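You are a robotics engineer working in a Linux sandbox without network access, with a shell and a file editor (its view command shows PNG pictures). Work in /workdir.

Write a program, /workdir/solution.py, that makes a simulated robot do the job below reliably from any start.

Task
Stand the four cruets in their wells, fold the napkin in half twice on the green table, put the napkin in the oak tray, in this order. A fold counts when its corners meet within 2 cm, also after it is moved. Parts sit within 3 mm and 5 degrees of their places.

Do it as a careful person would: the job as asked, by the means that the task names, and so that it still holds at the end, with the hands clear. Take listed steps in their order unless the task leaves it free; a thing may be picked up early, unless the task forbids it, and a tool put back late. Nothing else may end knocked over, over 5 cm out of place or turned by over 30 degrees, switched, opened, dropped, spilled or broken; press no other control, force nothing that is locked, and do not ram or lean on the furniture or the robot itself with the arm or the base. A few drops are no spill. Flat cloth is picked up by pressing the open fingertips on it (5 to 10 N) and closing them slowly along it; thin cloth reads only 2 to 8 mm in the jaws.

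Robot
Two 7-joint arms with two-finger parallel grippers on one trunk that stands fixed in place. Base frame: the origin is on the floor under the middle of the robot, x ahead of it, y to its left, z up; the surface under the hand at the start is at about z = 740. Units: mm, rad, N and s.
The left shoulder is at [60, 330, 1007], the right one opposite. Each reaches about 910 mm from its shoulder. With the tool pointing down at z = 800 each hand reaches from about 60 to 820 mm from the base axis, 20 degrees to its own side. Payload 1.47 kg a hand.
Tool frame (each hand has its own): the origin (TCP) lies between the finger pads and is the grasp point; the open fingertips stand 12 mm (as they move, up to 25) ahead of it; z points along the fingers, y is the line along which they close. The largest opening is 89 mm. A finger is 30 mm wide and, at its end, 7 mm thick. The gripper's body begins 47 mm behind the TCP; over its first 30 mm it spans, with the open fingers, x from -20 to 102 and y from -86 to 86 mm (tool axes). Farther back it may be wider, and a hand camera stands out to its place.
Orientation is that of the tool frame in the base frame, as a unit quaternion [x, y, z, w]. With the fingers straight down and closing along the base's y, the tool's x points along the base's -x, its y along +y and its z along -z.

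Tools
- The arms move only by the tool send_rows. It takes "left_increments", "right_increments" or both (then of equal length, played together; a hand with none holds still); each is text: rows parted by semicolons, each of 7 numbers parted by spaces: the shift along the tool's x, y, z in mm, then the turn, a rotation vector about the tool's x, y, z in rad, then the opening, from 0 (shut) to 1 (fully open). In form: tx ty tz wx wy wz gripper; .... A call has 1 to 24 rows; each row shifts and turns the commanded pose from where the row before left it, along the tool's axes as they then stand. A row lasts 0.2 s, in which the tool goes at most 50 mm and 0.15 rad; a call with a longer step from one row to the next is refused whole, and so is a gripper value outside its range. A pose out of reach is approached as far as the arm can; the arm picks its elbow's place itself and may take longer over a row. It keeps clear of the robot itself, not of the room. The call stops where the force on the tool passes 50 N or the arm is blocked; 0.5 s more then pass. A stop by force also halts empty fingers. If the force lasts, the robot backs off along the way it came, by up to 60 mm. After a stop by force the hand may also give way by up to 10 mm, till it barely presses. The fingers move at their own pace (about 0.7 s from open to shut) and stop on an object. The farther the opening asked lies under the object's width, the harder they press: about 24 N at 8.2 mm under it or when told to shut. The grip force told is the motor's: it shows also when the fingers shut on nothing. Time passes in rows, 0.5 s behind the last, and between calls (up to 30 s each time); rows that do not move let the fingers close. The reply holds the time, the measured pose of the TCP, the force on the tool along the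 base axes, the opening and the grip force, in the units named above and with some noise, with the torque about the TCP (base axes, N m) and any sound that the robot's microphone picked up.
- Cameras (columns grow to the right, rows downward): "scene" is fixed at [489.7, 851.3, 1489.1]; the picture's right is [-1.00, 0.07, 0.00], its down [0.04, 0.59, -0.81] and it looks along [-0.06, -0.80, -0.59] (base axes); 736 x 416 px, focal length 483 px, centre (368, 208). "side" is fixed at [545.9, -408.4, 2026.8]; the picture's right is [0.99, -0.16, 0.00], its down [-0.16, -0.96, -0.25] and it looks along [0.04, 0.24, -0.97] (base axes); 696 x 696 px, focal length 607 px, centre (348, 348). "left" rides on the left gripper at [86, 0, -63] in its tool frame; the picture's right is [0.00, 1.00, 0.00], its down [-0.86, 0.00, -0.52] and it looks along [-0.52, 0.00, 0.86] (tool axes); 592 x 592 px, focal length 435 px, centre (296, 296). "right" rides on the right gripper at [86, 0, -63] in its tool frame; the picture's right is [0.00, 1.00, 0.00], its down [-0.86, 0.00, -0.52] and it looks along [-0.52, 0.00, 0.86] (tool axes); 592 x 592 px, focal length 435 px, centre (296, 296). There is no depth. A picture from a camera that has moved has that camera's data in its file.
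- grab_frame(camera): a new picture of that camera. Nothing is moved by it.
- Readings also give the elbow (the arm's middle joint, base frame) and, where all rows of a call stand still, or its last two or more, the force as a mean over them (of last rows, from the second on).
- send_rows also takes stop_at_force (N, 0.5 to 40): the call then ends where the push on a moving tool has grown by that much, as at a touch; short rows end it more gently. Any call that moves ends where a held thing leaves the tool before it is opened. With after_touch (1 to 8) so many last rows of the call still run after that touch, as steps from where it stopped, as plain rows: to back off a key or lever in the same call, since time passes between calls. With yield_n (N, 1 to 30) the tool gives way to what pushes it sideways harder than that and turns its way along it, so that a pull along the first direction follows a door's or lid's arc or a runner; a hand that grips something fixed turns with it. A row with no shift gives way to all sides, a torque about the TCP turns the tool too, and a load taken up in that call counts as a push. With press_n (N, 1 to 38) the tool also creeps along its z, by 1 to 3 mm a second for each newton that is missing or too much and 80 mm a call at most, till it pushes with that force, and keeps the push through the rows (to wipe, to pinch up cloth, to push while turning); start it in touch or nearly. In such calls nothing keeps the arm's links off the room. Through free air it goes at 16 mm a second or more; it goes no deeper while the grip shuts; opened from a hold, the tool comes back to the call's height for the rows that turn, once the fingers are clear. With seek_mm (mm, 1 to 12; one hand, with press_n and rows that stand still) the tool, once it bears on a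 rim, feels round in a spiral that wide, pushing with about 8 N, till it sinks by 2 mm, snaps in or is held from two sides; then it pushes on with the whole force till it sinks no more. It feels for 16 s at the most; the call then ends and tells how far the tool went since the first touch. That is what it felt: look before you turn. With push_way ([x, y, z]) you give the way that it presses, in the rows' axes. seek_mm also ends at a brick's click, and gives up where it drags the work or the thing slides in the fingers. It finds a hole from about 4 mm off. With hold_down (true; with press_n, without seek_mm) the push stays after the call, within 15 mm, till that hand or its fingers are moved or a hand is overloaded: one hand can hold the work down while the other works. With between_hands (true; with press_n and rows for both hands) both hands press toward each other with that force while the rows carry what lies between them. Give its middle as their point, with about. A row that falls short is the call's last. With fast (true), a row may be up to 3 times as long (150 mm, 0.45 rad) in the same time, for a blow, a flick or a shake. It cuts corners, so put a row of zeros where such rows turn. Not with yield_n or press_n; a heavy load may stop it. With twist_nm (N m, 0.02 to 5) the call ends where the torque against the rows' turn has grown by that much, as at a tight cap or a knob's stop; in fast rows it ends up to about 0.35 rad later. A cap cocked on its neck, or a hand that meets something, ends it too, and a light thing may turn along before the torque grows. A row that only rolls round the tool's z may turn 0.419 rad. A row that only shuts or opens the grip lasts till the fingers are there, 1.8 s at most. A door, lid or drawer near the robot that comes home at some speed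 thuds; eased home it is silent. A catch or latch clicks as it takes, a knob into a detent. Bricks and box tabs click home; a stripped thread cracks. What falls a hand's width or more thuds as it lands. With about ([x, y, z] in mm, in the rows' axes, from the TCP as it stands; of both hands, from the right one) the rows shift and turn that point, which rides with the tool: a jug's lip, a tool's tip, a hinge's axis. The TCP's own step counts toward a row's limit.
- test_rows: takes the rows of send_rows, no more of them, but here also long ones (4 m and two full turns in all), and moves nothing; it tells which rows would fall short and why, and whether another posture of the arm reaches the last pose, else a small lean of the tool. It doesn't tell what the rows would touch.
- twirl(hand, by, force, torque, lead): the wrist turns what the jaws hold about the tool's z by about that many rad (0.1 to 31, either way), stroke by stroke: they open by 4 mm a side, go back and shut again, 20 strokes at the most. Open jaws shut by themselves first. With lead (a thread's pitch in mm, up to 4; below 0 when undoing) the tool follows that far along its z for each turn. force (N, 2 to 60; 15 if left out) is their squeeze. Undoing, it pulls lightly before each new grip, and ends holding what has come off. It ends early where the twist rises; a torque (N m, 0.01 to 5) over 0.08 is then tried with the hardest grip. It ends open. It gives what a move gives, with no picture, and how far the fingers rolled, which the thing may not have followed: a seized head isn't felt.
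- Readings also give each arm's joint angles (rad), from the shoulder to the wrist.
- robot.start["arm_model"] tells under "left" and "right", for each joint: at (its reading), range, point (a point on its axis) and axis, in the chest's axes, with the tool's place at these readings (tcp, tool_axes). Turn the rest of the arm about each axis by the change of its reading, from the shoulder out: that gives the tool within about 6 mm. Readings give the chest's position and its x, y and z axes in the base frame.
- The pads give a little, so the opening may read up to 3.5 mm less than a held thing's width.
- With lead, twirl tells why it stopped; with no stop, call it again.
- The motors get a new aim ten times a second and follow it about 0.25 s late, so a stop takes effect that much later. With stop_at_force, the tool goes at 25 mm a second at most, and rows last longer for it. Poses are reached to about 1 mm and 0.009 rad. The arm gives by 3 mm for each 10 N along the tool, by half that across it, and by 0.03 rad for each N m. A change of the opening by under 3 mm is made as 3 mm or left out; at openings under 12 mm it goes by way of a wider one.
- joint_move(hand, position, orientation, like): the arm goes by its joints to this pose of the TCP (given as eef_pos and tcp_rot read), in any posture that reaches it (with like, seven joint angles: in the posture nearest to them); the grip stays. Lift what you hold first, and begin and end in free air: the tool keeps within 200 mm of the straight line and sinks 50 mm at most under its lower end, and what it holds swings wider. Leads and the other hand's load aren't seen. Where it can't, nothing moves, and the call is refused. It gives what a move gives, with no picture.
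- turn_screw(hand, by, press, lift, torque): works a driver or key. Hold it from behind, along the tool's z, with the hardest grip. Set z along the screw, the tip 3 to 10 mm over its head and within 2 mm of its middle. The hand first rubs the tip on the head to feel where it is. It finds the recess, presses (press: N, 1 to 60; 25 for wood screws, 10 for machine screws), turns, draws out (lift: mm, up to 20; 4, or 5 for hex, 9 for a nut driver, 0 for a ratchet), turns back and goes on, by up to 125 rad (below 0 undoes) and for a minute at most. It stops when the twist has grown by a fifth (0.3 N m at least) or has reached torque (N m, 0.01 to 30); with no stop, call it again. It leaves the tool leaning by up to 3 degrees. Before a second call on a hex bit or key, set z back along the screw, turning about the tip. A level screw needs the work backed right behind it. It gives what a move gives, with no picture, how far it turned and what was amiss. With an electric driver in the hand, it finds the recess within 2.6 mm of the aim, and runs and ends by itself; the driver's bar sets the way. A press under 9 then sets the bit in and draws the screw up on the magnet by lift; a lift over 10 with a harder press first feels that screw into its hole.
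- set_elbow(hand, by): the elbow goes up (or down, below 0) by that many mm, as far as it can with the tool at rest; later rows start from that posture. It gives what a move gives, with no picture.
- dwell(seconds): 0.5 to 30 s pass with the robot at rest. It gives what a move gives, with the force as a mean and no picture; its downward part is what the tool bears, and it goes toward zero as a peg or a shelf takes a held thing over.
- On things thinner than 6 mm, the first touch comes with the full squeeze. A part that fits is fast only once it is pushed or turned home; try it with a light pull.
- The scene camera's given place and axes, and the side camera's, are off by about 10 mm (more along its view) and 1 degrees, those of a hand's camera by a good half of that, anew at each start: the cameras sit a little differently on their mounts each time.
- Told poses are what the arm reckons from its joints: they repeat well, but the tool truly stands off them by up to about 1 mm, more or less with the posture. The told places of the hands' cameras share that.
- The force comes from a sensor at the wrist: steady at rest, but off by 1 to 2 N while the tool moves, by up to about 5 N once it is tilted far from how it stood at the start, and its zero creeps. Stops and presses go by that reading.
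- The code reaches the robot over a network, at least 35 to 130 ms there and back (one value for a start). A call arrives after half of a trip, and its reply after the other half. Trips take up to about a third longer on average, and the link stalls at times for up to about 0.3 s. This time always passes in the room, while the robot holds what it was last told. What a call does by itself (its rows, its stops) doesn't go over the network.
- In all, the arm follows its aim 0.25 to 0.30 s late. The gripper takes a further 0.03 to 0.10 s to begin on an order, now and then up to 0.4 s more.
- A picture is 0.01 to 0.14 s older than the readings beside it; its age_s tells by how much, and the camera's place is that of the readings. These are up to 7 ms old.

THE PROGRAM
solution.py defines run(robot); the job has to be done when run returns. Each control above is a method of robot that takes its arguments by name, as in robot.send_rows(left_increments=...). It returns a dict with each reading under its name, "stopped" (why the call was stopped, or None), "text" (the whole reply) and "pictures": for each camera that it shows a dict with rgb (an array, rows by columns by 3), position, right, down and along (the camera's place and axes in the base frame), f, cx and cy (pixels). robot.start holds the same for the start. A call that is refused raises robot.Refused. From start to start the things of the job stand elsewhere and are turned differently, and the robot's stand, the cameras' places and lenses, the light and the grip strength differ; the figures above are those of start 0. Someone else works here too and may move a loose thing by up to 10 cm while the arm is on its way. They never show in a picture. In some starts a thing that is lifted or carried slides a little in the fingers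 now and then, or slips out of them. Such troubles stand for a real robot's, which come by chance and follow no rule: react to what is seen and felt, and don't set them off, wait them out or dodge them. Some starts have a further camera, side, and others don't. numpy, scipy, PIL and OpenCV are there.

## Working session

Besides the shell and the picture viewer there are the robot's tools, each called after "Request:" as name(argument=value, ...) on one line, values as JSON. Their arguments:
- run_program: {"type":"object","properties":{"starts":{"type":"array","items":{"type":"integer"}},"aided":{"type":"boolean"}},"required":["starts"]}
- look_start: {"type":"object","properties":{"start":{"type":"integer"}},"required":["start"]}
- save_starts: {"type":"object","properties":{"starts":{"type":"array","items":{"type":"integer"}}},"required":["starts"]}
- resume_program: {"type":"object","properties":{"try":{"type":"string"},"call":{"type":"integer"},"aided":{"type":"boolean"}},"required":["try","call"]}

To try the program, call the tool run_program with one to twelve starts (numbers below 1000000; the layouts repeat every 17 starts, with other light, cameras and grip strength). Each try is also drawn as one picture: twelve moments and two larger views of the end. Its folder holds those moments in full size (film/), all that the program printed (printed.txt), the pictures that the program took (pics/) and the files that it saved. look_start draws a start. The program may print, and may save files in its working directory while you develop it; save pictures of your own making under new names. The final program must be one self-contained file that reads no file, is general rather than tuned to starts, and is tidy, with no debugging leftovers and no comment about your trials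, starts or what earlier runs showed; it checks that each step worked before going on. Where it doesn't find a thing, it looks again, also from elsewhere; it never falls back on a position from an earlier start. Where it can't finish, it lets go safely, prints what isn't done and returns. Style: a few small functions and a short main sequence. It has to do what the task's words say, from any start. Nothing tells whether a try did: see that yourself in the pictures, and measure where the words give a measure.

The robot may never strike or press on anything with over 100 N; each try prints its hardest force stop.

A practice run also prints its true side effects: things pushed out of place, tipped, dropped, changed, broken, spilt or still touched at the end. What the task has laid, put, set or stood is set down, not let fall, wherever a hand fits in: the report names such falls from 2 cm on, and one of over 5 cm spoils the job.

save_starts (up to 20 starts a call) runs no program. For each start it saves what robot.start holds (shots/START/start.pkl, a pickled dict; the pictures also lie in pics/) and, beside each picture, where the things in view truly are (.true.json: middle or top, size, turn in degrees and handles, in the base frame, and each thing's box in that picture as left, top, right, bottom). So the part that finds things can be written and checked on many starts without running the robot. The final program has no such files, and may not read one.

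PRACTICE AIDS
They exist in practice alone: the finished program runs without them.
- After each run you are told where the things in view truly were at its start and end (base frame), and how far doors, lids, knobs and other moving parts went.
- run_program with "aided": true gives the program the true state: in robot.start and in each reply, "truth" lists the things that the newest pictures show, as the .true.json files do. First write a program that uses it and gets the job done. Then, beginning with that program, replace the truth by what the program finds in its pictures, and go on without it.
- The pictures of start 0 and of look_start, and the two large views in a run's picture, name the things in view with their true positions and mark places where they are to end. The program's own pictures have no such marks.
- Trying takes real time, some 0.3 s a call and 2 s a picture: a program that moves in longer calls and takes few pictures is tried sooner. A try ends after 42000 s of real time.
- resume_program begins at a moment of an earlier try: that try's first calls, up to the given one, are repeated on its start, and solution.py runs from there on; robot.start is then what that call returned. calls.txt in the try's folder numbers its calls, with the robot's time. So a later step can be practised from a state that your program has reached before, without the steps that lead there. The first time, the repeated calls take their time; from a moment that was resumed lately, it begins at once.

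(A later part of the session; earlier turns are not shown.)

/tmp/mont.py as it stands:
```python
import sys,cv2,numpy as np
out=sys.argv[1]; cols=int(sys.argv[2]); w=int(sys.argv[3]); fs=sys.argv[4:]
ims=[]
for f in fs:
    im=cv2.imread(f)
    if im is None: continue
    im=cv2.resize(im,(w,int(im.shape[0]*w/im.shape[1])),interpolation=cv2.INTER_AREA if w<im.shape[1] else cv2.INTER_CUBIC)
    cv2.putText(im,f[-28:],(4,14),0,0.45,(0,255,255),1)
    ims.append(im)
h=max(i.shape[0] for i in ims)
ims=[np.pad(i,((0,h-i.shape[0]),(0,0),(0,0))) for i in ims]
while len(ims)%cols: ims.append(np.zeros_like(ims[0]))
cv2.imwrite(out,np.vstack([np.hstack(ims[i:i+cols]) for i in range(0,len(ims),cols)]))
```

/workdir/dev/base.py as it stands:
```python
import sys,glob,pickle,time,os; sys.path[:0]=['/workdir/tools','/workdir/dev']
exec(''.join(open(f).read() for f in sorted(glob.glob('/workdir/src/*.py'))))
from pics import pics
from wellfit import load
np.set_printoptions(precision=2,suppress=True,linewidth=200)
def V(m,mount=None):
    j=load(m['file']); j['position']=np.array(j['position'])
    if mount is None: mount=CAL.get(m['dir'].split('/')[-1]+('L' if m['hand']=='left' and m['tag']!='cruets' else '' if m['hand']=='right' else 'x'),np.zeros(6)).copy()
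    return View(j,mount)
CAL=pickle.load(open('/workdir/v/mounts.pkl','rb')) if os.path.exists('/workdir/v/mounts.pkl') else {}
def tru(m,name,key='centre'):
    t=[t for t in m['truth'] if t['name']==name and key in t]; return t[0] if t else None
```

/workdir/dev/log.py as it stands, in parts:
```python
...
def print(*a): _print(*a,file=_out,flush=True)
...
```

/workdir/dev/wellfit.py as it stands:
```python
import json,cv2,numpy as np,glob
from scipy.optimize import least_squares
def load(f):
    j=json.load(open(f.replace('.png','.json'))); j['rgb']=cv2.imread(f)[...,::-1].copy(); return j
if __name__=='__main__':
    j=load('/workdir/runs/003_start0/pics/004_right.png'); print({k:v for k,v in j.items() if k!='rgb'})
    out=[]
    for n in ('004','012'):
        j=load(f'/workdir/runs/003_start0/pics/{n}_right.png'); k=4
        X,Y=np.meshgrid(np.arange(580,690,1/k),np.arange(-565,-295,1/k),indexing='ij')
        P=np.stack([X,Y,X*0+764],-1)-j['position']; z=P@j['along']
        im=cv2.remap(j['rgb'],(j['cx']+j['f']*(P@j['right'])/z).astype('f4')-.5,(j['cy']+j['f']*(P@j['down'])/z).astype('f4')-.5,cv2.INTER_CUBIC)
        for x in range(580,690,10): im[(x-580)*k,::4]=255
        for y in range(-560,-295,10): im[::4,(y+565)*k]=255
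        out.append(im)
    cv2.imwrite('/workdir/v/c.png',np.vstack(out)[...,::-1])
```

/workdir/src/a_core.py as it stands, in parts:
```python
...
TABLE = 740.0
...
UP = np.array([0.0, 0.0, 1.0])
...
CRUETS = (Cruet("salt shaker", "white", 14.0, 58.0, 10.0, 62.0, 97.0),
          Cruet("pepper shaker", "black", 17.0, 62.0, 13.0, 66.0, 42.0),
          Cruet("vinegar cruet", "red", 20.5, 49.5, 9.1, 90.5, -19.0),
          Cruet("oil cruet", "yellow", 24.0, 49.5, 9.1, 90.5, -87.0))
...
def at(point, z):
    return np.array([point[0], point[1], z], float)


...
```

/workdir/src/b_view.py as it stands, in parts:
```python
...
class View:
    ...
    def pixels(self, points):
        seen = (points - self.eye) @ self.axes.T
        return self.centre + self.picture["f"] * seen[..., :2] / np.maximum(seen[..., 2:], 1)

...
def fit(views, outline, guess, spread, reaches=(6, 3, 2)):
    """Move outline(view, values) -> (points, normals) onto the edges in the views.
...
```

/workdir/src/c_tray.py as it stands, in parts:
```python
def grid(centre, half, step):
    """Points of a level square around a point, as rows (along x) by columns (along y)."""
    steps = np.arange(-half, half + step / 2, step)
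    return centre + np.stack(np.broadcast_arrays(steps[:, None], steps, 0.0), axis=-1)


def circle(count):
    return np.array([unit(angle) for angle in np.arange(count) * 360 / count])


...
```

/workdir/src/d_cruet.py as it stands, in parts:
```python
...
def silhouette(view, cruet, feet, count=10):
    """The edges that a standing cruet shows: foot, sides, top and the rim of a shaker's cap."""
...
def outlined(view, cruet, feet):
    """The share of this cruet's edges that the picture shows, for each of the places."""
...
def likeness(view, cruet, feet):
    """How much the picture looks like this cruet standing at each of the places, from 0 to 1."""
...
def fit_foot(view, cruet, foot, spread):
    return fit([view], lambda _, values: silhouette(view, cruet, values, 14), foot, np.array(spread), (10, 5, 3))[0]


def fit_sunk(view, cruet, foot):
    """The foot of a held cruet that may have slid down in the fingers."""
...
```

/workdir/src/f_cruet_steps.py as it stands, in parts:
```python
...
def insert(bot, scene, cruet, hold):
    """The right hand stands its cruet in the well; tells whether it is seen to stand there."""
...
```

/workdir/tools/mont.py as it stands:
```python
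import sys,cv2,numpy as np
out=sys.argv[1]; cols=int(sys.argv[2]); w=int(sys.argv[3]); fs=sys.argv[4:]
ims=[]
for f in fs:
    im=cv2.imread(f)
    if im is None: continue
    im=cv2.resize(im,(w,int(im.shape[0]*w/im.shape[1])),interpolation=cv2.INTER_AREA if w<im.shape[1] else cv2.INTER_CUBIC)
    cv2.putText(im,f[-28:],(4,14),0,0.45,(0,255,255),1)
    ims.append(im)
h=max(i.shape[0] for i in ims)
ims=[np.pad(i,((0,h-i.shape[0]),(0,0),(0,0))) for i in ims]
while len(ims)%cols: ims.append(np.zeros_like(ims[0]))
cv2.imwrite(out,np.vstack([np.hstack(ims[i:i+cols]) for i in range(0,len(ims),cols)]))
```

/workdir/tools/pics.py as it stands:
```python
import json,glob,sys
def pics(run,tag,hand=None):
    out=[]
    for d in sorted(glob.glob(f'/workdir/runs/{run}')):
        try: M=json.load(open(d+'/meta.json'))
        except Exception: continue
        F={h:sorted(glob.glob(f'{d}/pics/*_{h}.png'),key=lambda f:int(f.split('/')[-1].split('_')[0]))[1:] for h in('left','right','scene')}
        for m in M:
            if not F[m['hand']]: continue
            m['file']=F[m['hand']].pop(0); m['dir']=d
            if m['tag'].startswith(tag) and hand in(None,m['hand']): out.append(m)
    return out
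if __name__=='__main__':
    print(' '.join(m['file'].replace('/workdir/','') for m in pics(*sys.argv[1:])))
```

```bash
cd /workdir && cat > dev/t_ov3.py <<'E'
exec(open('/workdir/dev/base.py').read())
ims=[]
for run,call,ci in eval(sys.argv[1]):
    m=[m for m in pics(run,'') if m['call']==call][0]; v=V(m,np.array(m['mount'])); im=cv2.imread(m['file']); c=CRUETS[ci]
    f=np.array(tru(m,c.name)['centre'])-UP*c.height/2
    feet=grid(f,9,1.).reshape(-1,3); s=likeness(v,c,feet); o=outlined(v,c,feet); print(run,call,'like %.2f outl %.2f'%(s.max(),o.max()),(feet[o.argmax()]-f).round(1))
    for p in v.pixels(silhouette(v,c,f,14)[0]): cv2.circle(im,tuple(int(x+.5) for x in p),1,(0,0,255),-1)
    ims.append(im)
cv2.imwrite('v/a.png',np.hstack(ims))
E
python3 dev/t_ov3.py "[('013_start2006',41,0),('013_start2006',43,0),('013_start2006',25,0)]"; for s in 2008 2012 2013 2011 2016 2015; do echo "== $s"; grep -v -E "stands_in ...$|relay|sink True|note_cruets \('...', None" runs/013_start$s/log.txt | cut -c1-170 | sed -n 4,17p; done
```

```text
013_start2006 41 like 0.10 outl 0.78 [0. 0. 0.]
013_start2006 43 like 0.19 outl 0.73 [ 0. -1.  0.]
013_start2006 25 like 0.73 outl 0.73 [ 2. -1.  0.]
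== 2008
22 t40 survey_cruets [1.9 3.6 2.  5.8 8.7 5.9] ('sal', [1.7, 2.9]) ('pep', [2.1, 2.3]) ('vin', [1.8, 0.5]) ('oil', [2.3, -1.9])
31 t77 take sal left [-0.7  1.1 50.6] [295.3 326.9 790.6] 27.9 [295. 328. 740.] 0
47 t102 take sal right [-0.6 -0.7 50. ] [309.9 179.8 790. ] 27.5 [310. 181. 741.] 1
  # 56 131.6 ['sink'] ['the right tool went since the first touch: [2.7, 5.0, -0.2]']
59 t135 stands_in sal False
59 t135 insert sal False [  2.   1. -16.] 0
62 t141 note_cruets ('sal', [246.0, 462.0])
67 t150 take sal left None [246.  461.5 990.1] 54.8 [ 533. -175.  748.] 0
71 t159 note_cruets ('sal', [770.0, 27.0])
76 t167 take sal left None [770.3  27.1 988.1] 54.3 [ 533. -175.  748.] 0
79 t170 take sal left None [827.1  17.3 864.8] 55.2 [ 533. -175.  748.] 0
83 t173 take sal left None [854.6   5.3 868. ] 55.2 [ 533. -175.  748.] 0
  # 85 REFUSED joint_move it found no way there; nothing moved
Stopped: it found no way there; nothing moved. Not done: stand the cruets in their wells; fold the napkin in half; fold it in half again; put it in the tray.
== 2012
22 t36 survey_cruets [  3.4  -3.7 -11.3   2.    2.2   2.9] ('sal', [1.7, 0.4]) ('pep', [-0.3, -0.5]) ('vin', [-2.0, -0.5]) ('oil', [-1.7, -1.1])
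31 t49 take sal left [ 1.3 -0.6 51.3] [663.2 227.  791.3] 28.1 [663. 227. 740.] 0
43 t70 take sal right None [509.4 159.7 990.6] 54.0 [510. 160. 741.] 0
48 t76 take sal right None [509.1 159.9 990.1] 54.0 [510. 160. 741.] 0
54 t86 take sal left None [478.8 258.6 990. ] 54.7 [510. 160. 741.] 0
64 t103 take sal right [ 0.4 -0.9 49.4] [508.4 157.4 789.4] 27.7 [511. 160. 741.] 0
76 t122 stands_in sal False
76 t122 insert sal False [-15. -18. -17.] 90
82 t137 note_cruets ('sal', [57.0, 269.0])
  # 84 REFUSED joint_move it found no way there; nothing moved
Stopped: it found no way there; nothing moved. Not done: stand the cruets in their wells; fold the napkin in half; fold it in half again; put it in the tray.
END real 575 t 147.0 TRUE pairs 339 336 all 475 top 749 [[592, -96], [558, 239], [224, 204], [254, -125]]
== 2013
22 t37 survey_cruets [-2.5  9.4 -4.1 -3.9  9.   4. ] ('sal', [-0.7, -1.6]) ('pep', [-2.4, -1.2]) ('vin', [-2.3, -1.6]) ('oil', [-1.1, -0.1])
31 t74 take sal left [-0.9  2.1 50.1] [501.9 252.1 790.1] 27.9 [502. 253. 740.] 0
47 t97 take sal right [-0.6 -0.5 50.4] [400.  220.8 790.4] 27.5 [400. 220. 740.] 0
57 t112 insert sal True [  1.   0. -16.] 0
66 t123 take pep right [-0.2 -0.5 50.5] [484.8 147.3 790.5] 33.6 [485. 147. 740.] 0
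  # 75 151.6 ['sink'] ['the right tool went since the first touch: [6.5, 1.2, -13.3]', 'stopped in row 3 (right hand): it sank and bears again, or is held from two sides;
78 t154 stands_in pep False
78 t154 insert pep False [  0.6  -6.8 -12. ] 16
80 t156 note_cruets ('pep', [632.0, 361.0])
85 t163 take pep left None [630.5 361.7 989.6] 59.6 [ 695. -396.  752.] 16
87 t165 note_cruets ('pep', [654.0, 367.0])
92 t172 take pep left None [653.4 366.3 989.6] 59.6 [ 695. -396.  752.] 16
94 t175 note_cruets ('pep', [655.0, 367.0])
99 t181 take pep left None [654.  367.1 990.8] 59.6 [ 695. -396.  752.] 16
== 2011
22 t36 survey_cruets [-3.5 -3.  -2.5  7.8 -3.1 -3.4] ('sal', [-0.2, -0.5]) ('pep', [-0.9, -0.6]) ('vin', [0.5, -1.9]) ('oil', [0.1, -1.5])
31 t71 take sal left [-0.  -2.4 50. ] [575.  270.4 790. ] 27.6 [573. 271. 740.] 0
47 t95 take sal right [-0.5  0.4 49.7] [549.4 110.4 789.7] 28.0 [549. 111. 740.] 0
58 t109 insert sal True [  0.   0. -16.] 0
67 t120 take pep left [ 0.  -0.4 49.8] [445.1 368.5 789.8] 33.6 [443. 368. 740.] 0
83 t142 take pep right [-0.1  0.7 49.5] [549.2 100.5 789.5] 33.6 [549. 101. 741.] 0
94 t156 insert pep True [  0.   1. -16.] 0
103 t168 take vin right [ 0.3  0.1 49.7] [382.5 186.3 789.7] 40.9 [382.  187.  740.8] 0
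110 t180 find_tray [ 409.2 -429.    -9.7] [ 0.2 -1.   0.3]
118 t191 insert vin True [  0.6  -0.5 -16.2] 0
127 t203 take oil right [-0.9  0.6 50.3] [310.5 233.  790.3] 47.6 [310.  232.  740.8] 0
  # 134 REFUSED joint_move it found no way there; nothing moved
  # 137 217.2 ['let_go'] ['stopped in row 1 (right hand): the force on the tool changed by as much as was asked; the commanded pose now l']
Stopped: it found no way there; nothing moved. Not done: stand the cruets in their wells; fold the napkin in half; fold it in half again; put it in the tray.
== 2016
22 t37 survey_cruets [-3.4  3.9 -0.3  7.   0.1 -1.5] ('sal', [-1.9, -1.2]) ('pep', [-3.3, -1.6]) ('vin', [-1.3, -1.9]) ('oil', [0.1, -1.6])
32 t56 take sal right [-0.2 -0.1 50.6] [466.8  99.  790.6] 27.2 [467.  99. 741.] 2
43 t75 insert sal True [  1.   0. -16.] 0
52 t88 take pep right [-1.4 -0.3 50.6] [371.4  81.4 790.6] 34.1 [372.  79. 741.] 2
  # 61 106.1 ['sink'] ['the right tool went since the first touch: [-1.9, -0.4, -13.8]', 'stopped in row 3 (right hand): it sank and bears again, or is held from two side
64 t110 insert pep True [ -2.   0. -16.] 0
73 t123 take vin right [-0.2  0.3 49.8] [439.6 207.2 789.8] 40.8 [440.  207.  740.8] 0
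84 t142 insert vin True [  0.    1.  -16.2] 0
89 t150 take oil left None [516.  230.1 990.6] 74.0 [425.  213.  739.8] 0
99 t168 take oil right [-0.1 -0.4 50.2] [424.3 214.  790.2] 48.0 [424.  213.  740.8] 0
110 t188 insert oil True [ -1.    0.  -16.2] 0
113 t193 find_tray [ 410.5 -480.6    0.2] [-0.5 -0.6  0.2]
113 t193 stands_in sal True
113 t193 stands_in pep True
== 2015
22 t37 survey_cruets [ -2.    4.2 -14.7   4.7  -7.8  -6.6] ('sal', [1.4, 0.3]) ('pep', [-1.9, -1.0]) ('vin', [-1.3, 0.4]) ('oil', [2.9, 3.2])
31 t73 take sal left [-0.2 -0.2 50.2] [591.7 268.8 790.2] 27.6 [594. 269. 740.] 0
47 t96 take sal right [-0.3 -0.2 50.5] [562.6  99.1 790.5] 28.0 [562.  99. 741.] 0
58 t109 insert sal True [  1.   1. -16.] 0
67 t120 take pep left [-0.2 -0.5 49.7] [341.8 316.8 789.7] 33.6 [343. 317. 740.] 0
83 t142 take pep right [-0.4  0.  50.9] [320.4 149.5 790.9] 34.0 [321. 149. 741.] 0
94 t157 insert pep True [  0.  -1. -16.] 0
103 t168 take vin left [ 0.4 -0.4 49.6] [490.7 388.4 789.6] 40.4 [490.  388.  740.8] 0
119 t192 take vin right [ 0.3 -0.  50.4] [490.2 180.3 790.4] 40.8 [490.  181.  740.8] 0
130 t206 insert vin True [  0.   -1.  -16.2] 0
133 t210 take oil left None [768.4 343.4 862.4] 74.0 [719.  363.  739.8] 0
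143 t220 take oil left [-2.4 -1.5 50.4] [721.9 363.7 790.4] 47.2 [719.  364.  740.8] 0
159 t245 take oil right [ 0.   0.1 50.4] [558.  100.7 790.4] 47.2 [558.  101.  740.8] 0
170 t259 insert oil True [  0.    0.  -16.2] 0
```

View /workdir/v/a.png

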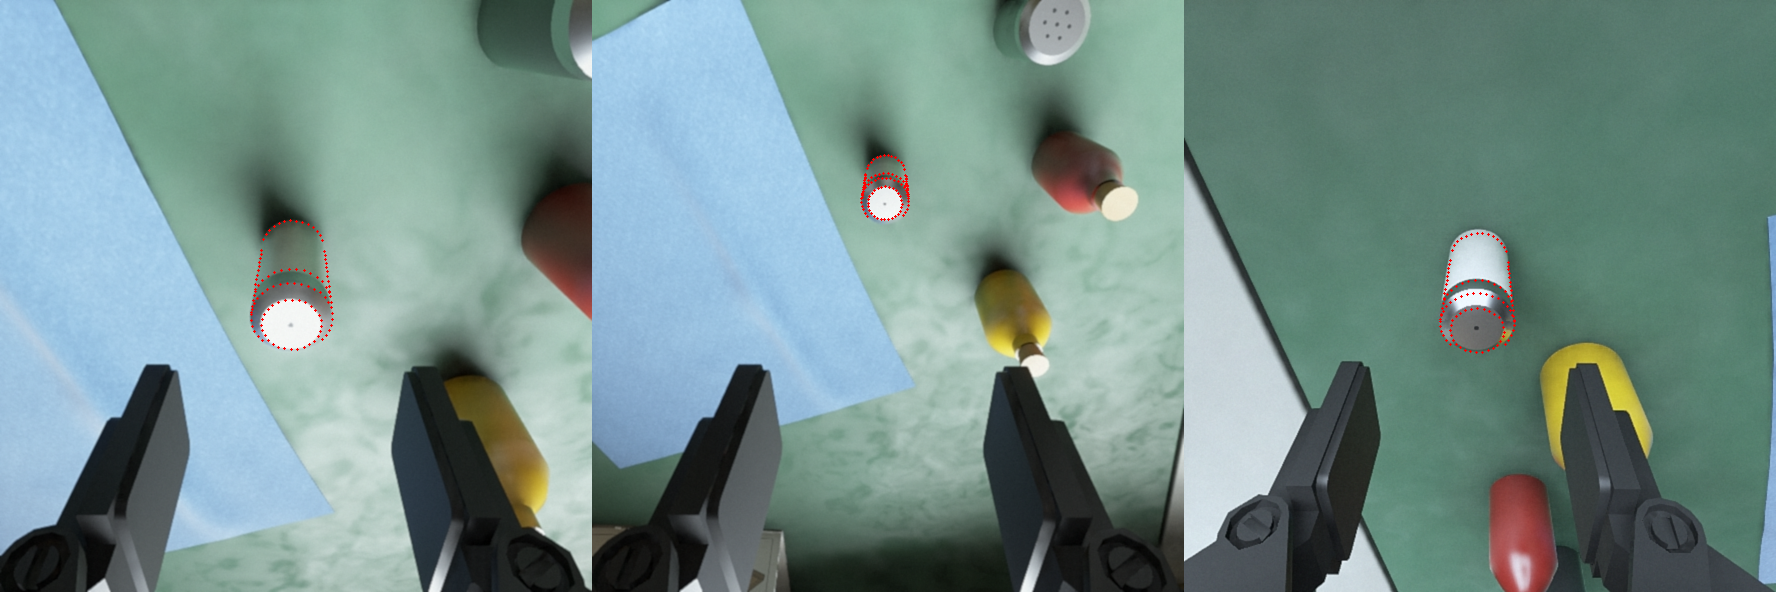

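```bash
cd /workdir && f(){ echo "== $1"; awk -v a=$2 -v b=$3 '$1>=a && $1<=b' runs/013_start$1/all.txt | cut -c1-190; awk -v a=$2 -v b=$3 '($1>=a && $1<=b) || ($1=="#" && $2>=a && $2<=b)' runs/013_start$1/log.txt | cut -c1-200; }; f 2008 50 59; f 2012 66 76; f 2013 69 78; tail -12 runs/013_start2013/log.txt | cut -c1-200;  f 2016 55 61; sed -n '/113 t193 stands_in pep/,$p' runs/013_start2016/log.txt | head -8 | cut -c1-170
```

```text
== 2008
50 106.9 ['insert:sal'] send_rows r [528.7, -19.9, 914.9] F [-0.4, -0.3, -0.8] gap 27.5 28.4 el [155, -195, 1254] q [1.2, 0.4, -0.7, 1.7, 0.3, 1.1, -1.2]
51 108.8 ['insert:sal'] joint_move r [529.7, -183.0, 905.0] F [-0.2, 0.0, -0.7] gap 27.5 27.5 el [114, -131, 1221] q [1.6, 0.7, -1.5, 2.0, 0.8, 1.2, -1.8]
53 110.4 ['sink'] send_rows r [530.4, -182.8, 830.7] F [-0.1, -0.1, -0.5] gap 27.5 28.1 el [131, -116, 1201] q [1.5, 0.8, -1.3, 2.1, 0.9, 1.1, -1.9]
54 111.4 ['sink'] send_rows r [529.7, -181.6, 832.0] F [0.1, 0.2, -0.3] gap 27.5 28.1 el [130, -116, 1201] q [1.5, 0.8, -1.3, 2.1, 0.9, 1.1, -1.9]
55 113.6 ['sink'] send_rows r [530.5, -182.6, 813.9] F [-0.1, 0.0, -0.4] gap 27.5 28.1 el [138, -113, 1196] q [1.4, 0.8, -1.3, 2.1, 0.9, 1.0, -1.9]
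56 131.6 ['sink'] send_rows r [532.8, -176.5, 800.2] F [-3.6, 1.1, 6.4] gap 27.5 28.3 el [146, -120, 1200] q [1.4, 0.8, -1.2, 2.1, 0.9, 1.0, -1.9]
57 133.5 ['insert:sal'] send_rows r [532.6, -176.5, 800.1] F [-0.3, 0.1, 0.1] gap 44.4 0.1 el [146, -119, 1200] q [1.4, 0.8, -1.2, 2.1, 0.9, 1.0, -1.9]
58 134.9 ['insert:sal'] send_rows r [532.8, -177.2, 912.9] F [-0.7, 0.2, 0.2] gap 44.4 0.0 el [114, -147, 1234] q [1.6, 0.7, -1.5, 2.0, 0.7, 1.2, -1.8]
  # 56 131.6 ['sink'] ['the right tool went since the first touch: [2.7, 5.0, -0.2]']
56 t132 sink True lead [ -0.5  -0.8 -53.2] z -1.0 xy [2.7 5.7] el [146.0, -120.9, 1200.0]
59 t135 stands_in sal False
59 t135 insert sal False [  2.   1. -16.] 0
== 2012
66 107.2 ['carry:sal'] send_rows r [527.0, -68.4, 812.8] F [-0.3, 0.1, -0.4] gap 27.7 24.7 el [172, -189, 1244] q [1.1, 0.5, -0.6, 1.9, 0.4, 0.8, -1.3]
67 109.0 ['insert:sal'] send_rows r [528.0, -69.6, 915.8] F [-0.1, -0.4, -0.4] gap 27.7 24.2 el [149, -226, 1272] q [1.1, 0.3, -0.7, 1.9, 0.2, 1.0, -1.2]
68 111.0 ['insert:sal'] joint_move r [530.2, -232.6, 905.5] F [-0.1, -0.1, -0.4] gap 27.7 23.8 el [122, -139, 1226] q [1.5, 0.7, -1.5, 2.1, 0.8, 1.2, -1.9]
70 112.9 ['sink'] send_rows r [530.6, -232.1, 833.9] F [-0.1, 0.2, -0.3] gap 27.7 23.6 el [142, -126, 1208] q [1.4, 0.8, -1.4, 2.1, 0.9, 1.1, -2.0]
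71 114.4 ['sink'] send_rows r [530.8, -231.0, 835.6] F [0.1, 0.1, -0.1] gap 27.7 23.8 el [142, -127, 1208] q [1.4, 0.8, -1.4, 2.1, 0.9, 1.1, -2.0]
72 117.2 ['sink'] send_rows r [530.4, -232.2, 813.0] F [-0.6, -0.2, 1.1] gap 27.7 24.1 el [150, -125, 1203] q [1.4, 0.8, -1.3, 2.1, 0.9, 1.0, -2.0]
73 118.8 ['sink'] send_rows r [530.9, -232.7, 812.8] F [-4.5, 0.0, 11.4] gap 27.7 24.0 el [151, -126, 1204] q [1.4, 0.8, -1.3, 2.1, 0.9, 1.0, -2.0]
74 120.4 ['insert:sal'] send_rows r [530.8, -233.0, 812.8] F [0.1, -0.2, 0.5] gap 43.6 0.0 el [150, -127, 1205] q [1.4, 0.8, -1.3, 2.1, 0.9, 1.0, -2.0]
75 122.1 ['insert:sal'] send_rows r [530.4, -231.9, 910.3] F [-0.1, -0.1, 0.1] gap 43.6 0.1 el [121, -146, 1234] q [1.5, 0.7, -1.5, 2.0, 0.7, 1.2, -1.9]
73 t119 sink True lead [ -1.    0.4 -57. ] z 7.8 xy [-0.  -0.5] el [151.0, -126.0, 1204.1]
76 t122 stands_in sal False
76 t122 insert sal False [-15. -18. -17.] 90
== 2013
69 129.0 ['insert:pep'] send_rows r [680.8, -169.6, 913.3] F [0.5, 0.1, -0.5] gap 33.2 28.3 el [262, -235, 1204] q [0.5, 0.7, -0.4, 1.3, 0.3, 1.2, -1.5]
70 131.0 ['insert:pep'] joint_move r [681.1, -387.2, 904.9] F [0.4, 0.0, -0.7] gap 33.2 27.5 el [302, -196, 1114] q [0.7, 1.2, -1.5, 1.3, 1.2, 1.6, -2.2]
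72 132.3 ['sink'] send_rows r [690.7, -405.6, 844.2] F [0.0, 0.3, -0.1] gap 33.2 27.9 el [316, -202, 1089] q [0.6, 1.3, -1.4, 1.4, 1.2, 1.5, -2.2]
73 133.1 ['sink'] send_rows r [690.2, -404.4, 844.8] F [0.4, -0.1, -0.6] gap 33.2 28.4 el [314, -201, 1089] q [0.6, 1.3, -1.4, 1.4, 1.2, 1.5, -2.2]
74 134.6 ['sink'] send_rows r [690.0, -404.5, 838.6] F [0.1, 0.1, 0.5] gap 33.2 28.2 el [315, -201, 1087] q [0.6, 1.3, -1.4, 1.4, 1.2, 1.5, -2.2]
75 151.6 ['sink'] send_rows r [696.4, -403.4, 825.1] F [0.2, 0.0, 0.8] gap 33.2 27.9 el [319, -210, 1089] q [0.6, 1.2, -1.3, 1.3, 1.2, 1.4, -2.2]
76 152.7 ['insert:pep'] send_rows r [696.3, -403.4, 825.0] F [0.0, 0.1, 0.3] gap 49.6 0.0 el [319, -210, 1089] q [0.6, 1.2, -1.3, 1.3, 1.2, 1.4, -2.2]
77 153.9 ['insert:pep'] send_rows r [696.7, -403.1, 914.2] F [0.0, 0.0, -0.4] gap 49.6 0.0 el [313, -228, 1122] q [0.6, 1.1, -1.4, 1.2, 1.1, 1.6, -2.2]
  # 75 151.6 ['sink'] ['the right tool went since the first touch: [6.5, 1.2, -13.3]', 'stopped in row 3 (right hand): it sank and bears again, or is held from two sides; the commanded pose is now t']
75 t152 sink True lead [ -0.7  -0.2 -66.3] z 10.8 xy [6.  1.6] el [319.9, -210.8, 1089.0]
78 t154 stands_in pep False
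78 t154 insert pep False [  0.6  -6.8 -12. ] 16
108 t194 note_cruets ('pep', [655.0, 366.0])
113 t201 take pep left None [654.9 366.3 990.9] 59.6 [ 695. -396.  752.] 16
115 t204 note_cruets ('pep', [653.0, 361.0])
120 t212 take pep left None [653.1 361.  989.4] 59.6 [ 695. -396.  752.] 16
122 t214 note_cruets ('pep', [652.0, 362.0])
127 t221 take pep left None [651.4 361.6 986.9] 59.6 [ 695. -396.  752.] 16
129 t223 note_cruets ('pep', [654.0, 364.0])
134 t231 take pep left None [653.6 364.  989.8] 59.6 [ 695. -396.  752.] 16
136 t233 note_cruets ('pep', [653.0, 366.0])
141 t240 take pep left None [652.4 367.  988.9] 59.6 [ 695. -396.  752.] 16
Stopped: the pepper shaker could not be brought to its well. Not done: stand the cruets in their wells; fold the napkin in half; fold it in half again; put it in the tray.
END real 899 t 244.0 TRUE pairs 330 133 all 380 top 778 [[798, -329], [782, -73], [652, -47], [470, -290]]
== 2016
55 95.0 ['insert:pep'] send_rows r [527.8, -219.5, 915.0] F [0.1, -0.1, -1.1] gap 34.1 28.0 el [128, -274, 1291] q [1.2, 0.2, -1.0, 2.1, 0.2, 1.0, -1.5]
56 97.4 ['insert:pep'] joint_move r [530.0, -437.9, 905.1] F [0.0, -0.3, -0.9] gap 34.1 28.0 el [197, -184, 1226] q [1.1, 0.7, -1.5, 2.0, 0.8, 1.2, -2.4]
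58 99.3 ['sink'] send_rows r [529.5, -436.0, 825.6] F [-0.2, -0.6, -0.9] gap 34.1 28.1 el [223, -180, 1206] q [1.0, 0.8, -1.3, 2.1, 0.9, 1.0, -2.4]
59 100.3 ['sink'] send_rows r [530.7, -435.3, 825.7] F [0.2, -0.4, -0.8] gap 34.1 28.3 el [223, -180, 1205] q [1.0, 0.8, -1.3, 2.1, 0.9, 1.0, -2.4]
60 102.9 ['sink'] send_rows r [530.9, -435.0, 811.7] F [-0.1, 0.1, -0.7] gap 34.1 28.4 el [228, -180, 1202] q [1.0, 0.8, -1.3, 2.1, 0.9, 1.0, -2.4]
61 106.1 ['sink'] send_rows r [529.2, -435.2, 797.9] F [-0.1, 0.2, 0.1] gap 34.1 28.2 el [234, -186, 1201] q [0.9, 0.8, -1.2, 2.1, 1.0, 1.0, -2.4]
  # 61 106.1 ['sink'] ['the right tool went since the first touch: [-1.9, -0.4, -13.8]', 'stopped in row 3 (right hand): it sank and bears again, or is held from two sides; the commanded pose is now t
61 t106 sink True lead [ -0.3  -1.5 -47.8] z 2.1 xy [-1.1  0.6] el [234.0, -186.0, 1201.0]
113 t193 stands_in pep True
113 t193 stands_in vin False
113 t193 stands_in oil True
115 t197 note_cruets ('vin', None)
117 t204 note_cruets ('vin', None)
119 t209 note_cruets ('vin', None)
122 t217 note_cruets ('vin', None)
124 t221 note_cruets ('vin', [531.0, -538.0])
```

```bash
cd /workdir && python3 - <<'E'
import sys; sys.path.insert(0,'tools')
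from pics import pics
import subprocess
F=[]
for r,calls in (('013_start2013',(66,71,78)),('013_start2012',(64,69,76)),('013_start2008',(47,52,59))):
  for m in pics(r,''):
    if m['call'] in calls:
        F.append(m['file']); print(r,m['call'],m['pos'],[(t['name'][:3],t['centre'],t.get('tilt')) for t in m['truth'] if t['name'][:3] in('sal','pep','oak') and 'centre' in t])
subprocess.run(['python3','tools/mont.py','v/a.png','3','480']+F)
E
awk '$1>=65 && $1<=69' runs/013_start2013/all.txt | cut -c1-150
```

```text
013_start2013 66 [484.8, 147.3, 790.5] [('sal', [681.0, -333.0, 779.0], 0), ('pep', [485.0, 147.0, 773.0], 0)]
013_start2013 71 [681.1, -387.2, 904.9] [('sal', [697.0, -356.0, 782.0], 18), ('pep', [680.0, -384.0, 862.0], 4), ('oak', [567.0, -440.0, 752.0], 0)]
013_start2013 78 [696.7, -403.1, 914.2] [('sal', [696.0, -335.0, 779.0], 0), ('pep', [695.0, -396.0, 785.0], 16), ('oak', [573.0, -427.0, 752.0], 0)]
013_start2012 64 [508.4, 157.4, 789.4] [('sal', [511.0, 160.0, 772.0], 0), ('pep', [487.0, 255.0, 773.0], 0)]
013_start2012 69 [530.2, -232.6, 905.5] [('sal', [530.0, -229.0, 887.0], 0), ('pep', [487.0, 255.0, 773.0], 0), ('oak', [410.0, -330.0, 752.0], 0)]
013_start2012 76 [530.4, -231.9, 910.3] [('sal', [515.0, -251.0, 778.0], 90), ('pep', [487.0, 255.0, 773.0], 0), ('oak', [410.0, -330.0, 752.0], 0)]
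013_start2008 47 [309.9, 179.8, 790.0] [('sal', [310.0, 181.0, 772.0], 1), ('pep', [296.0, 390.0, 773.0], 0)]
013_start2008 52 [529.7, -183.0, 905.0] [('sal', [530.0, -182.0, 884.0], 0), ('pep', [296.0, 390.0, 773.0], 0), ('oak', [410.0, -280.0, 752.0], 0)]
013_start2008 59 [532.8, -177.2, 912.9] [('sal', [533.0, -175.0, 779.0], 0), ('pep', [296.0, 390.0, 773.0], 0), ('oak', [411.0, -273.0, 752.0], 0)]
65 123.4 ['take:pep'] send_rows r [484.8, 147.3, 790.5] F [0.5, -0.2, 0.3] gap 33.6 28.0 el [173, -106, 1168] q [1.2, 0.8, -0.5, 1.4, 0.4, 1.0, -0.1]
67 124.3 ['carry:pep'] send_rows r [484.3, 146.9, 815.4] F [-0.1, -0.1, -0.3] gap 33.6 1.5 el [170, -113, 1178] q [1.2, 0.8, -0.5, 1.4, 0.4, 1.0, -0.1
68 127.6 ['carry:pep'] send_rows r [681.2, -169.8, 815.7] F [-0.9, 0.0, 3.5] gap 33.2 27.6 el [279, -225, 1180] q [0.5, 0.8, -0.4, 1.4, 0.3, 1.0, -1.5
69 129.0 ['insert:pep'] send_rows r [680.8, -169.6, 913.3] F [0.5, 0.1, -0.5] gap 33.2 28.3 el [262, -235, 1204] q [0.5, 0.7, -0.4, 1.3, 0.3, 1.2, -1.
```

View /workdir/v/a.png

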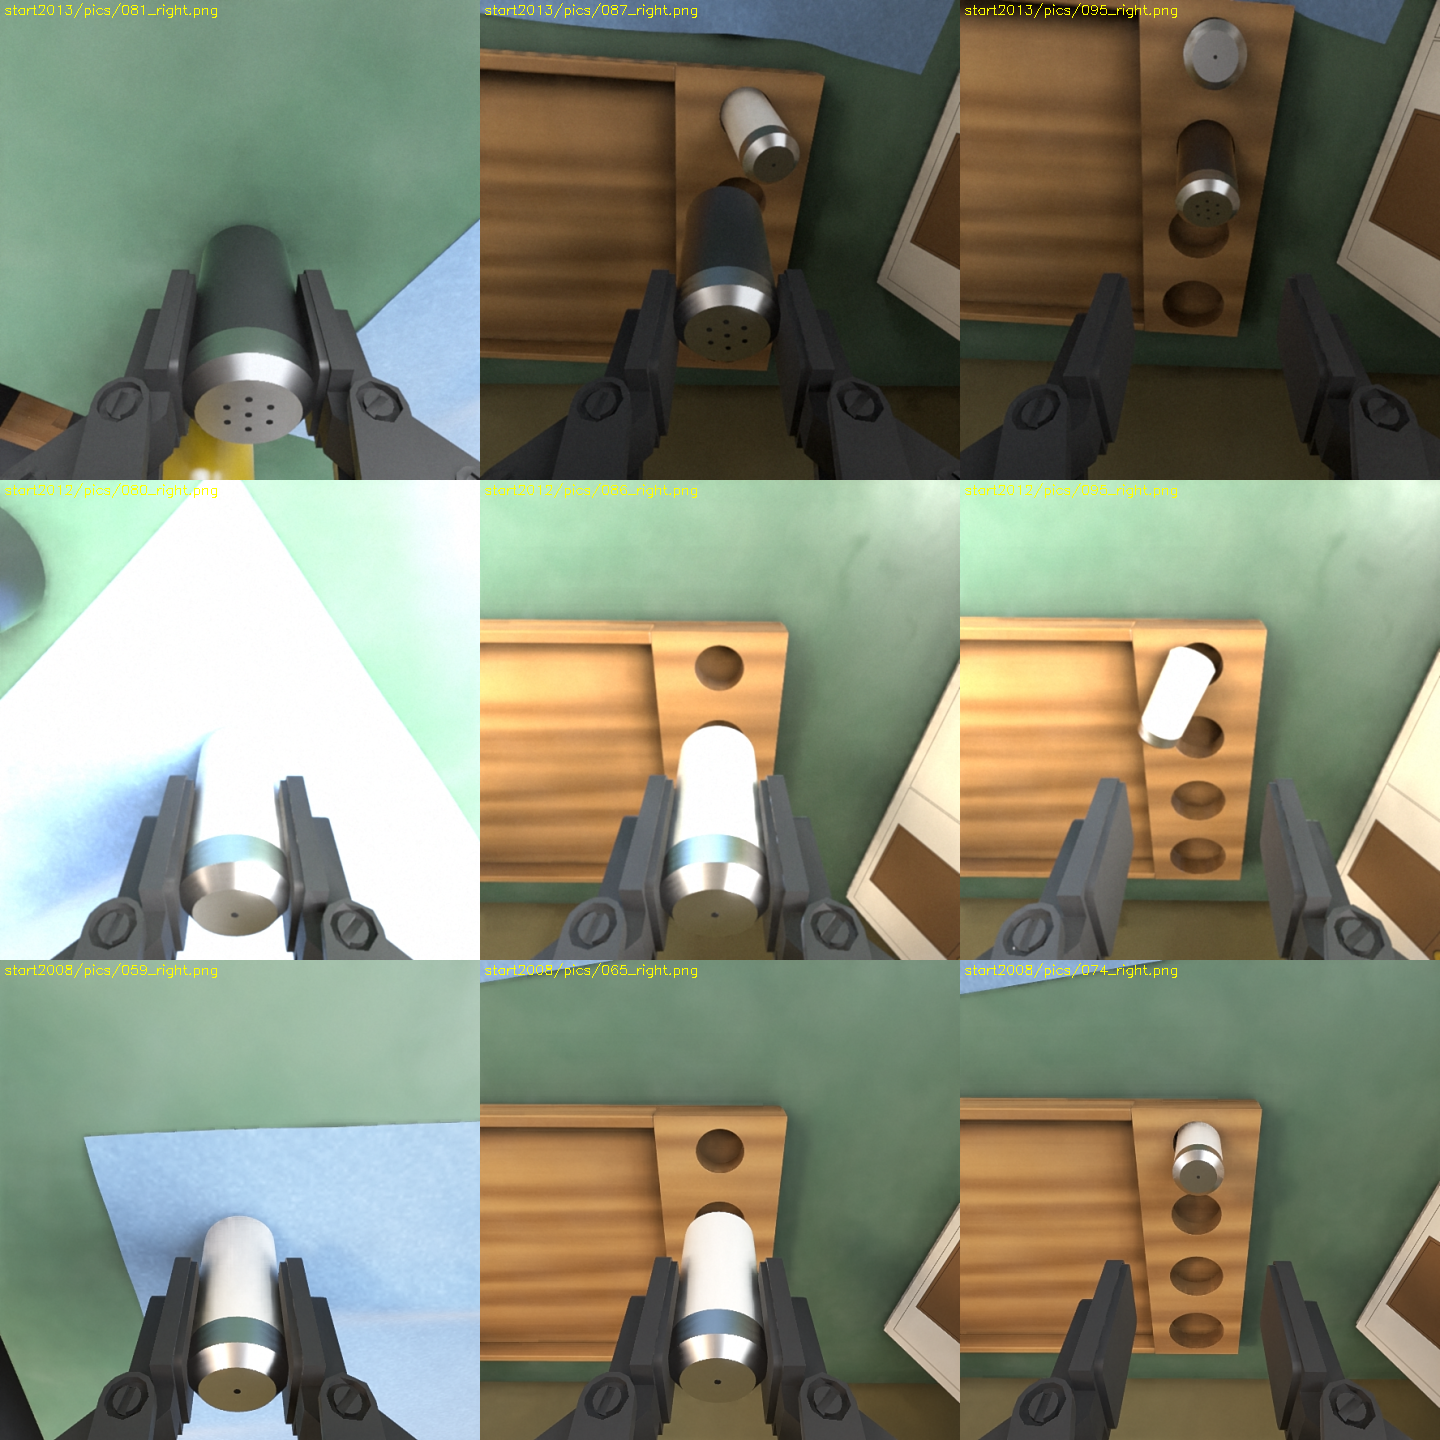

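```bash
cd /workdir && cat >> dev/base.py <<'E'
def VM(m): return V(m,np.array(m['mount'])) if 'mount' in m else V(m)
def tfoot(m,c):
    t=tru(m,c.name); return None if t is None else np.array(t['centre'])-UP*(c.height+(0 if c.shaker else .5))/2
def held_pairs():
    out=[]
    for d in sorted(glob.glob('/workdir/runs/01[2-9]_*')):
        M=pics(d.split('/')[-1],'','right')
        for c in CRUETS:
            h=None
            for m in M:
                if abs(m['gap']-2*c.radius)>2 or not tru(m,c.name): continue
                if (m['tag'].startswith('held') or 'take' in m['tag']) and m['pos'][2]<800: h=m
                if h and (m['tag'].startswith('above') or 'insert' in m['tag']) and 880<m['pos'][2]<930 and tru(m,c.name)['tilt']<5: out.append((c,h,m)); h=None
    return out
E
cat > dev/t_hold.py <<'E'
exec(open('/workdir/dev/base.py').read())
R=[]
for c,h,a in held_pairs():
    vh,va=VM(h),VM(a); Rh,Ra=Rot.from_quat(h['rot']),Rot.from_quat(a['rot'])
    th=Rh.inv().apply(tfoot(h,c)-h['pos']); ta=Ra.inv().apply(tfoot(a,c)-a['pos'])
    fh=Rh.inv().apply(fit_foot(vh,c,at(h['pos'],TABLE),[3,3,.01])-h['pos'])
    old=Ra.inv().apply(fit_sunk(va,c,a['pos']+Ra.apply(fh))-a['pos'])
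    offs=np.array([[x,fh[1],z] for x in np.arange(-8,8.1,.5) for z in np.arange(44,80,1.)])
    s=outlined(va,c,a['pos']+Ra.apply(offs)); o=offs[s.argmax()]
    free=Ra.inv().apply(fit([va],lambda _,x:silhouette(va,c,x,14),a['pos']+Ra.apply(o),np.array([4,4,6]),(4,3,2))[0]-a['pos'])
    R.append(np.r_[(fh-th)[[0]],(old-ta)[[0,2]],(free-ta)[[0,2]],ta[2]-50,CRUETS.index(c)])
    if abs(R[-1][:5]).max()>2.6: print(a['dir'][-4:],c.name[:3],R[-1].round(1))
R=np.array(R); print(len(R))
for i in range(4): print(R[R[:,-1]==i].mean(0)[:5],R[R[:,-1]==i].std(0)[:5])
E
python3 dev/t_hold.py; python3 dev/t_ov3.py "[('013_start2012',64,0),('013_start2012',69,0),('013_start2008',52,0)]"
```

```text
1700 vin [ 0.4 -0.4  0.2 -2.7  5.5  7.1  2. ]
1700 oil [ 0.5  0.3 -2.3 -7.5 16.6 -0.3  3. ]
1701 sal [-0.6 -1.4  0.4 -6.7 12.7  0.3  0. ]
1701 oil [-0.5 -0.4  0.8  0.6 -4.4  1.3  3. ]
1702 pep [-0.5  0.3 -0.  -4.2 10.7  2.3  1. ]
1702 vin [-0.2 -0.1 -0.4 -4.7 10.2  1.4  2. ]
1703 pep [-1.6 -1.6 -0.2 -6.4 11.3 -0.1  1. ]
1703 vin [-0.6 -1.8 -2.9 -1.1 -1.7  0.9  2. ]
1704 sal [-0.5 -0.5  0.6 -5.9 13.6 -1.   0. ]
1704 vin [ 0.3  0.5 -2.  -6.1 14.7  0.1  2. ]
1704 oil [ 0.6  0.4  0.5 -5.7 16.3 -1.7  3. ]
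1705 vin [ 1.1  1.  -0.3 -6.6 15.2  0.7  2. ]
1705 oil [ 0.5  0.7  1.6 -6.1 16.7 -0.5  3. ]
1706 pep [-1.1 -1.2  0.5 -4.1  9.3 -0.5  1. ]
1706 vin [-0.4 -0.7 -2.  -6.5 20.4  0.8  2. ]
1707 vin [-0.1 -1.1  0.6 -6.7 14.5 -0.1  2. ]
1707 oil [ 0.2 -0.6  0.4 -8.6 16.2  1.1  3. ]
1709 vin [ 0.2  0.2  0.8 -6.7 14.  -0.6  2. ]
1709 oil [ 0.6 -0.3 -1.1 -5.7 11.   1.5  3. ]
1710 sal [-0.3  0.5  0.3  4.8 -2.   2.   0. ]
1710 pep [-0.1 -0.1  0.5 -5.1  6.5  1.6  1. ]
1710 oil [ 1.1  0.8 -2.1 -4.6 16.6  0.4  3. ]
1712 pep [-0.6 -0.6 -0.1  1.9 -2.9  0.2  1. ]
1712 vin [-0.  -0.3  0.7  2.8 -3.9  0.4  2. ]
1716 oil [-0.7 -1.6 -2.8 -6.1 15.1  0.2  3. ]
2009 sal [-1.5 -1.5 -0.7  2.7 -3.6  0.5  0. ]
2009 vin [-1.4 -1.1 -0.3 -9.8 15.6  0.3  2. ]
2009 oil [-1.4 -1.4 -0.1 -7.6 15.5  0.4  3. ]
2011 pep [ -0.7  -0.7   0.2 -10.2  17.1  -0.6   1. ]
2011 vin [ 1.  -0.1 -0.3 -6.4 15.7 -0.   2. ]
2011 oil [ 0.1 -1.7 -0.1 -6.1 14.5  0.7  3. ]
2012 sal [-3.4 -3.1  7.4  3.4 -2.5 -0.5  0. ]
2013 pep [-0.2 -3.5 -9.6 -1.5 -1.7 25.9  1. ]
2015 sal [ 0.   0.2  0.3 -8.2 13.9 -0.9  0. ]
2015 vin [-0.4 -0.1  0.1 -4.1 12.4 -0.3  2. ]
2015 oil [-0.3 -0.5  0.5 -5.5 22.9  0.1  3. ]
2016 sal [-0.3 -0.7  0.2  5.4 -3.1  0.6  0. ]
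2016 vin [ 0.5  0.5 -0.9  2.5 -4.5  0.3  2. ]
2016 oil [ 0.8 -0.  -3.1 -6.8 21.7  0.6  3. ]
2018 vin [-0.7 -0.4 -0.6 -6.5 10.2  0.5  2. ]
2018 oil [ 0.3 -0.6  3.1 -3.1 15.   1.5  3. ]
68
[-0.59 -0.7   0.7  -0.11  1.45] [0.94 1.06 1.67 3.43 5.34]
[-0.43 -0.6  -0.6  -1.96  3.14] [0.83 1.23 2.38 3.02 5.49]
[-0.1  -0.32 -0.49 -3.74  8.  ] [0.66 0.76 1.02 3.6  8.09]
[ 0.12 -0.47 -0.28 -4.94 12.82] [0.64 0.76 1.65 2.68 7.87]
013_start2012 64 like 0.58 outl 0.58 [-7. -9.  0.]
013_start2012 69 like 0.65 outl 0.65 [1. 0. 0.]
013_start2008 52 like 0.68 outl 0.68 [-2.  0.  0.]
```

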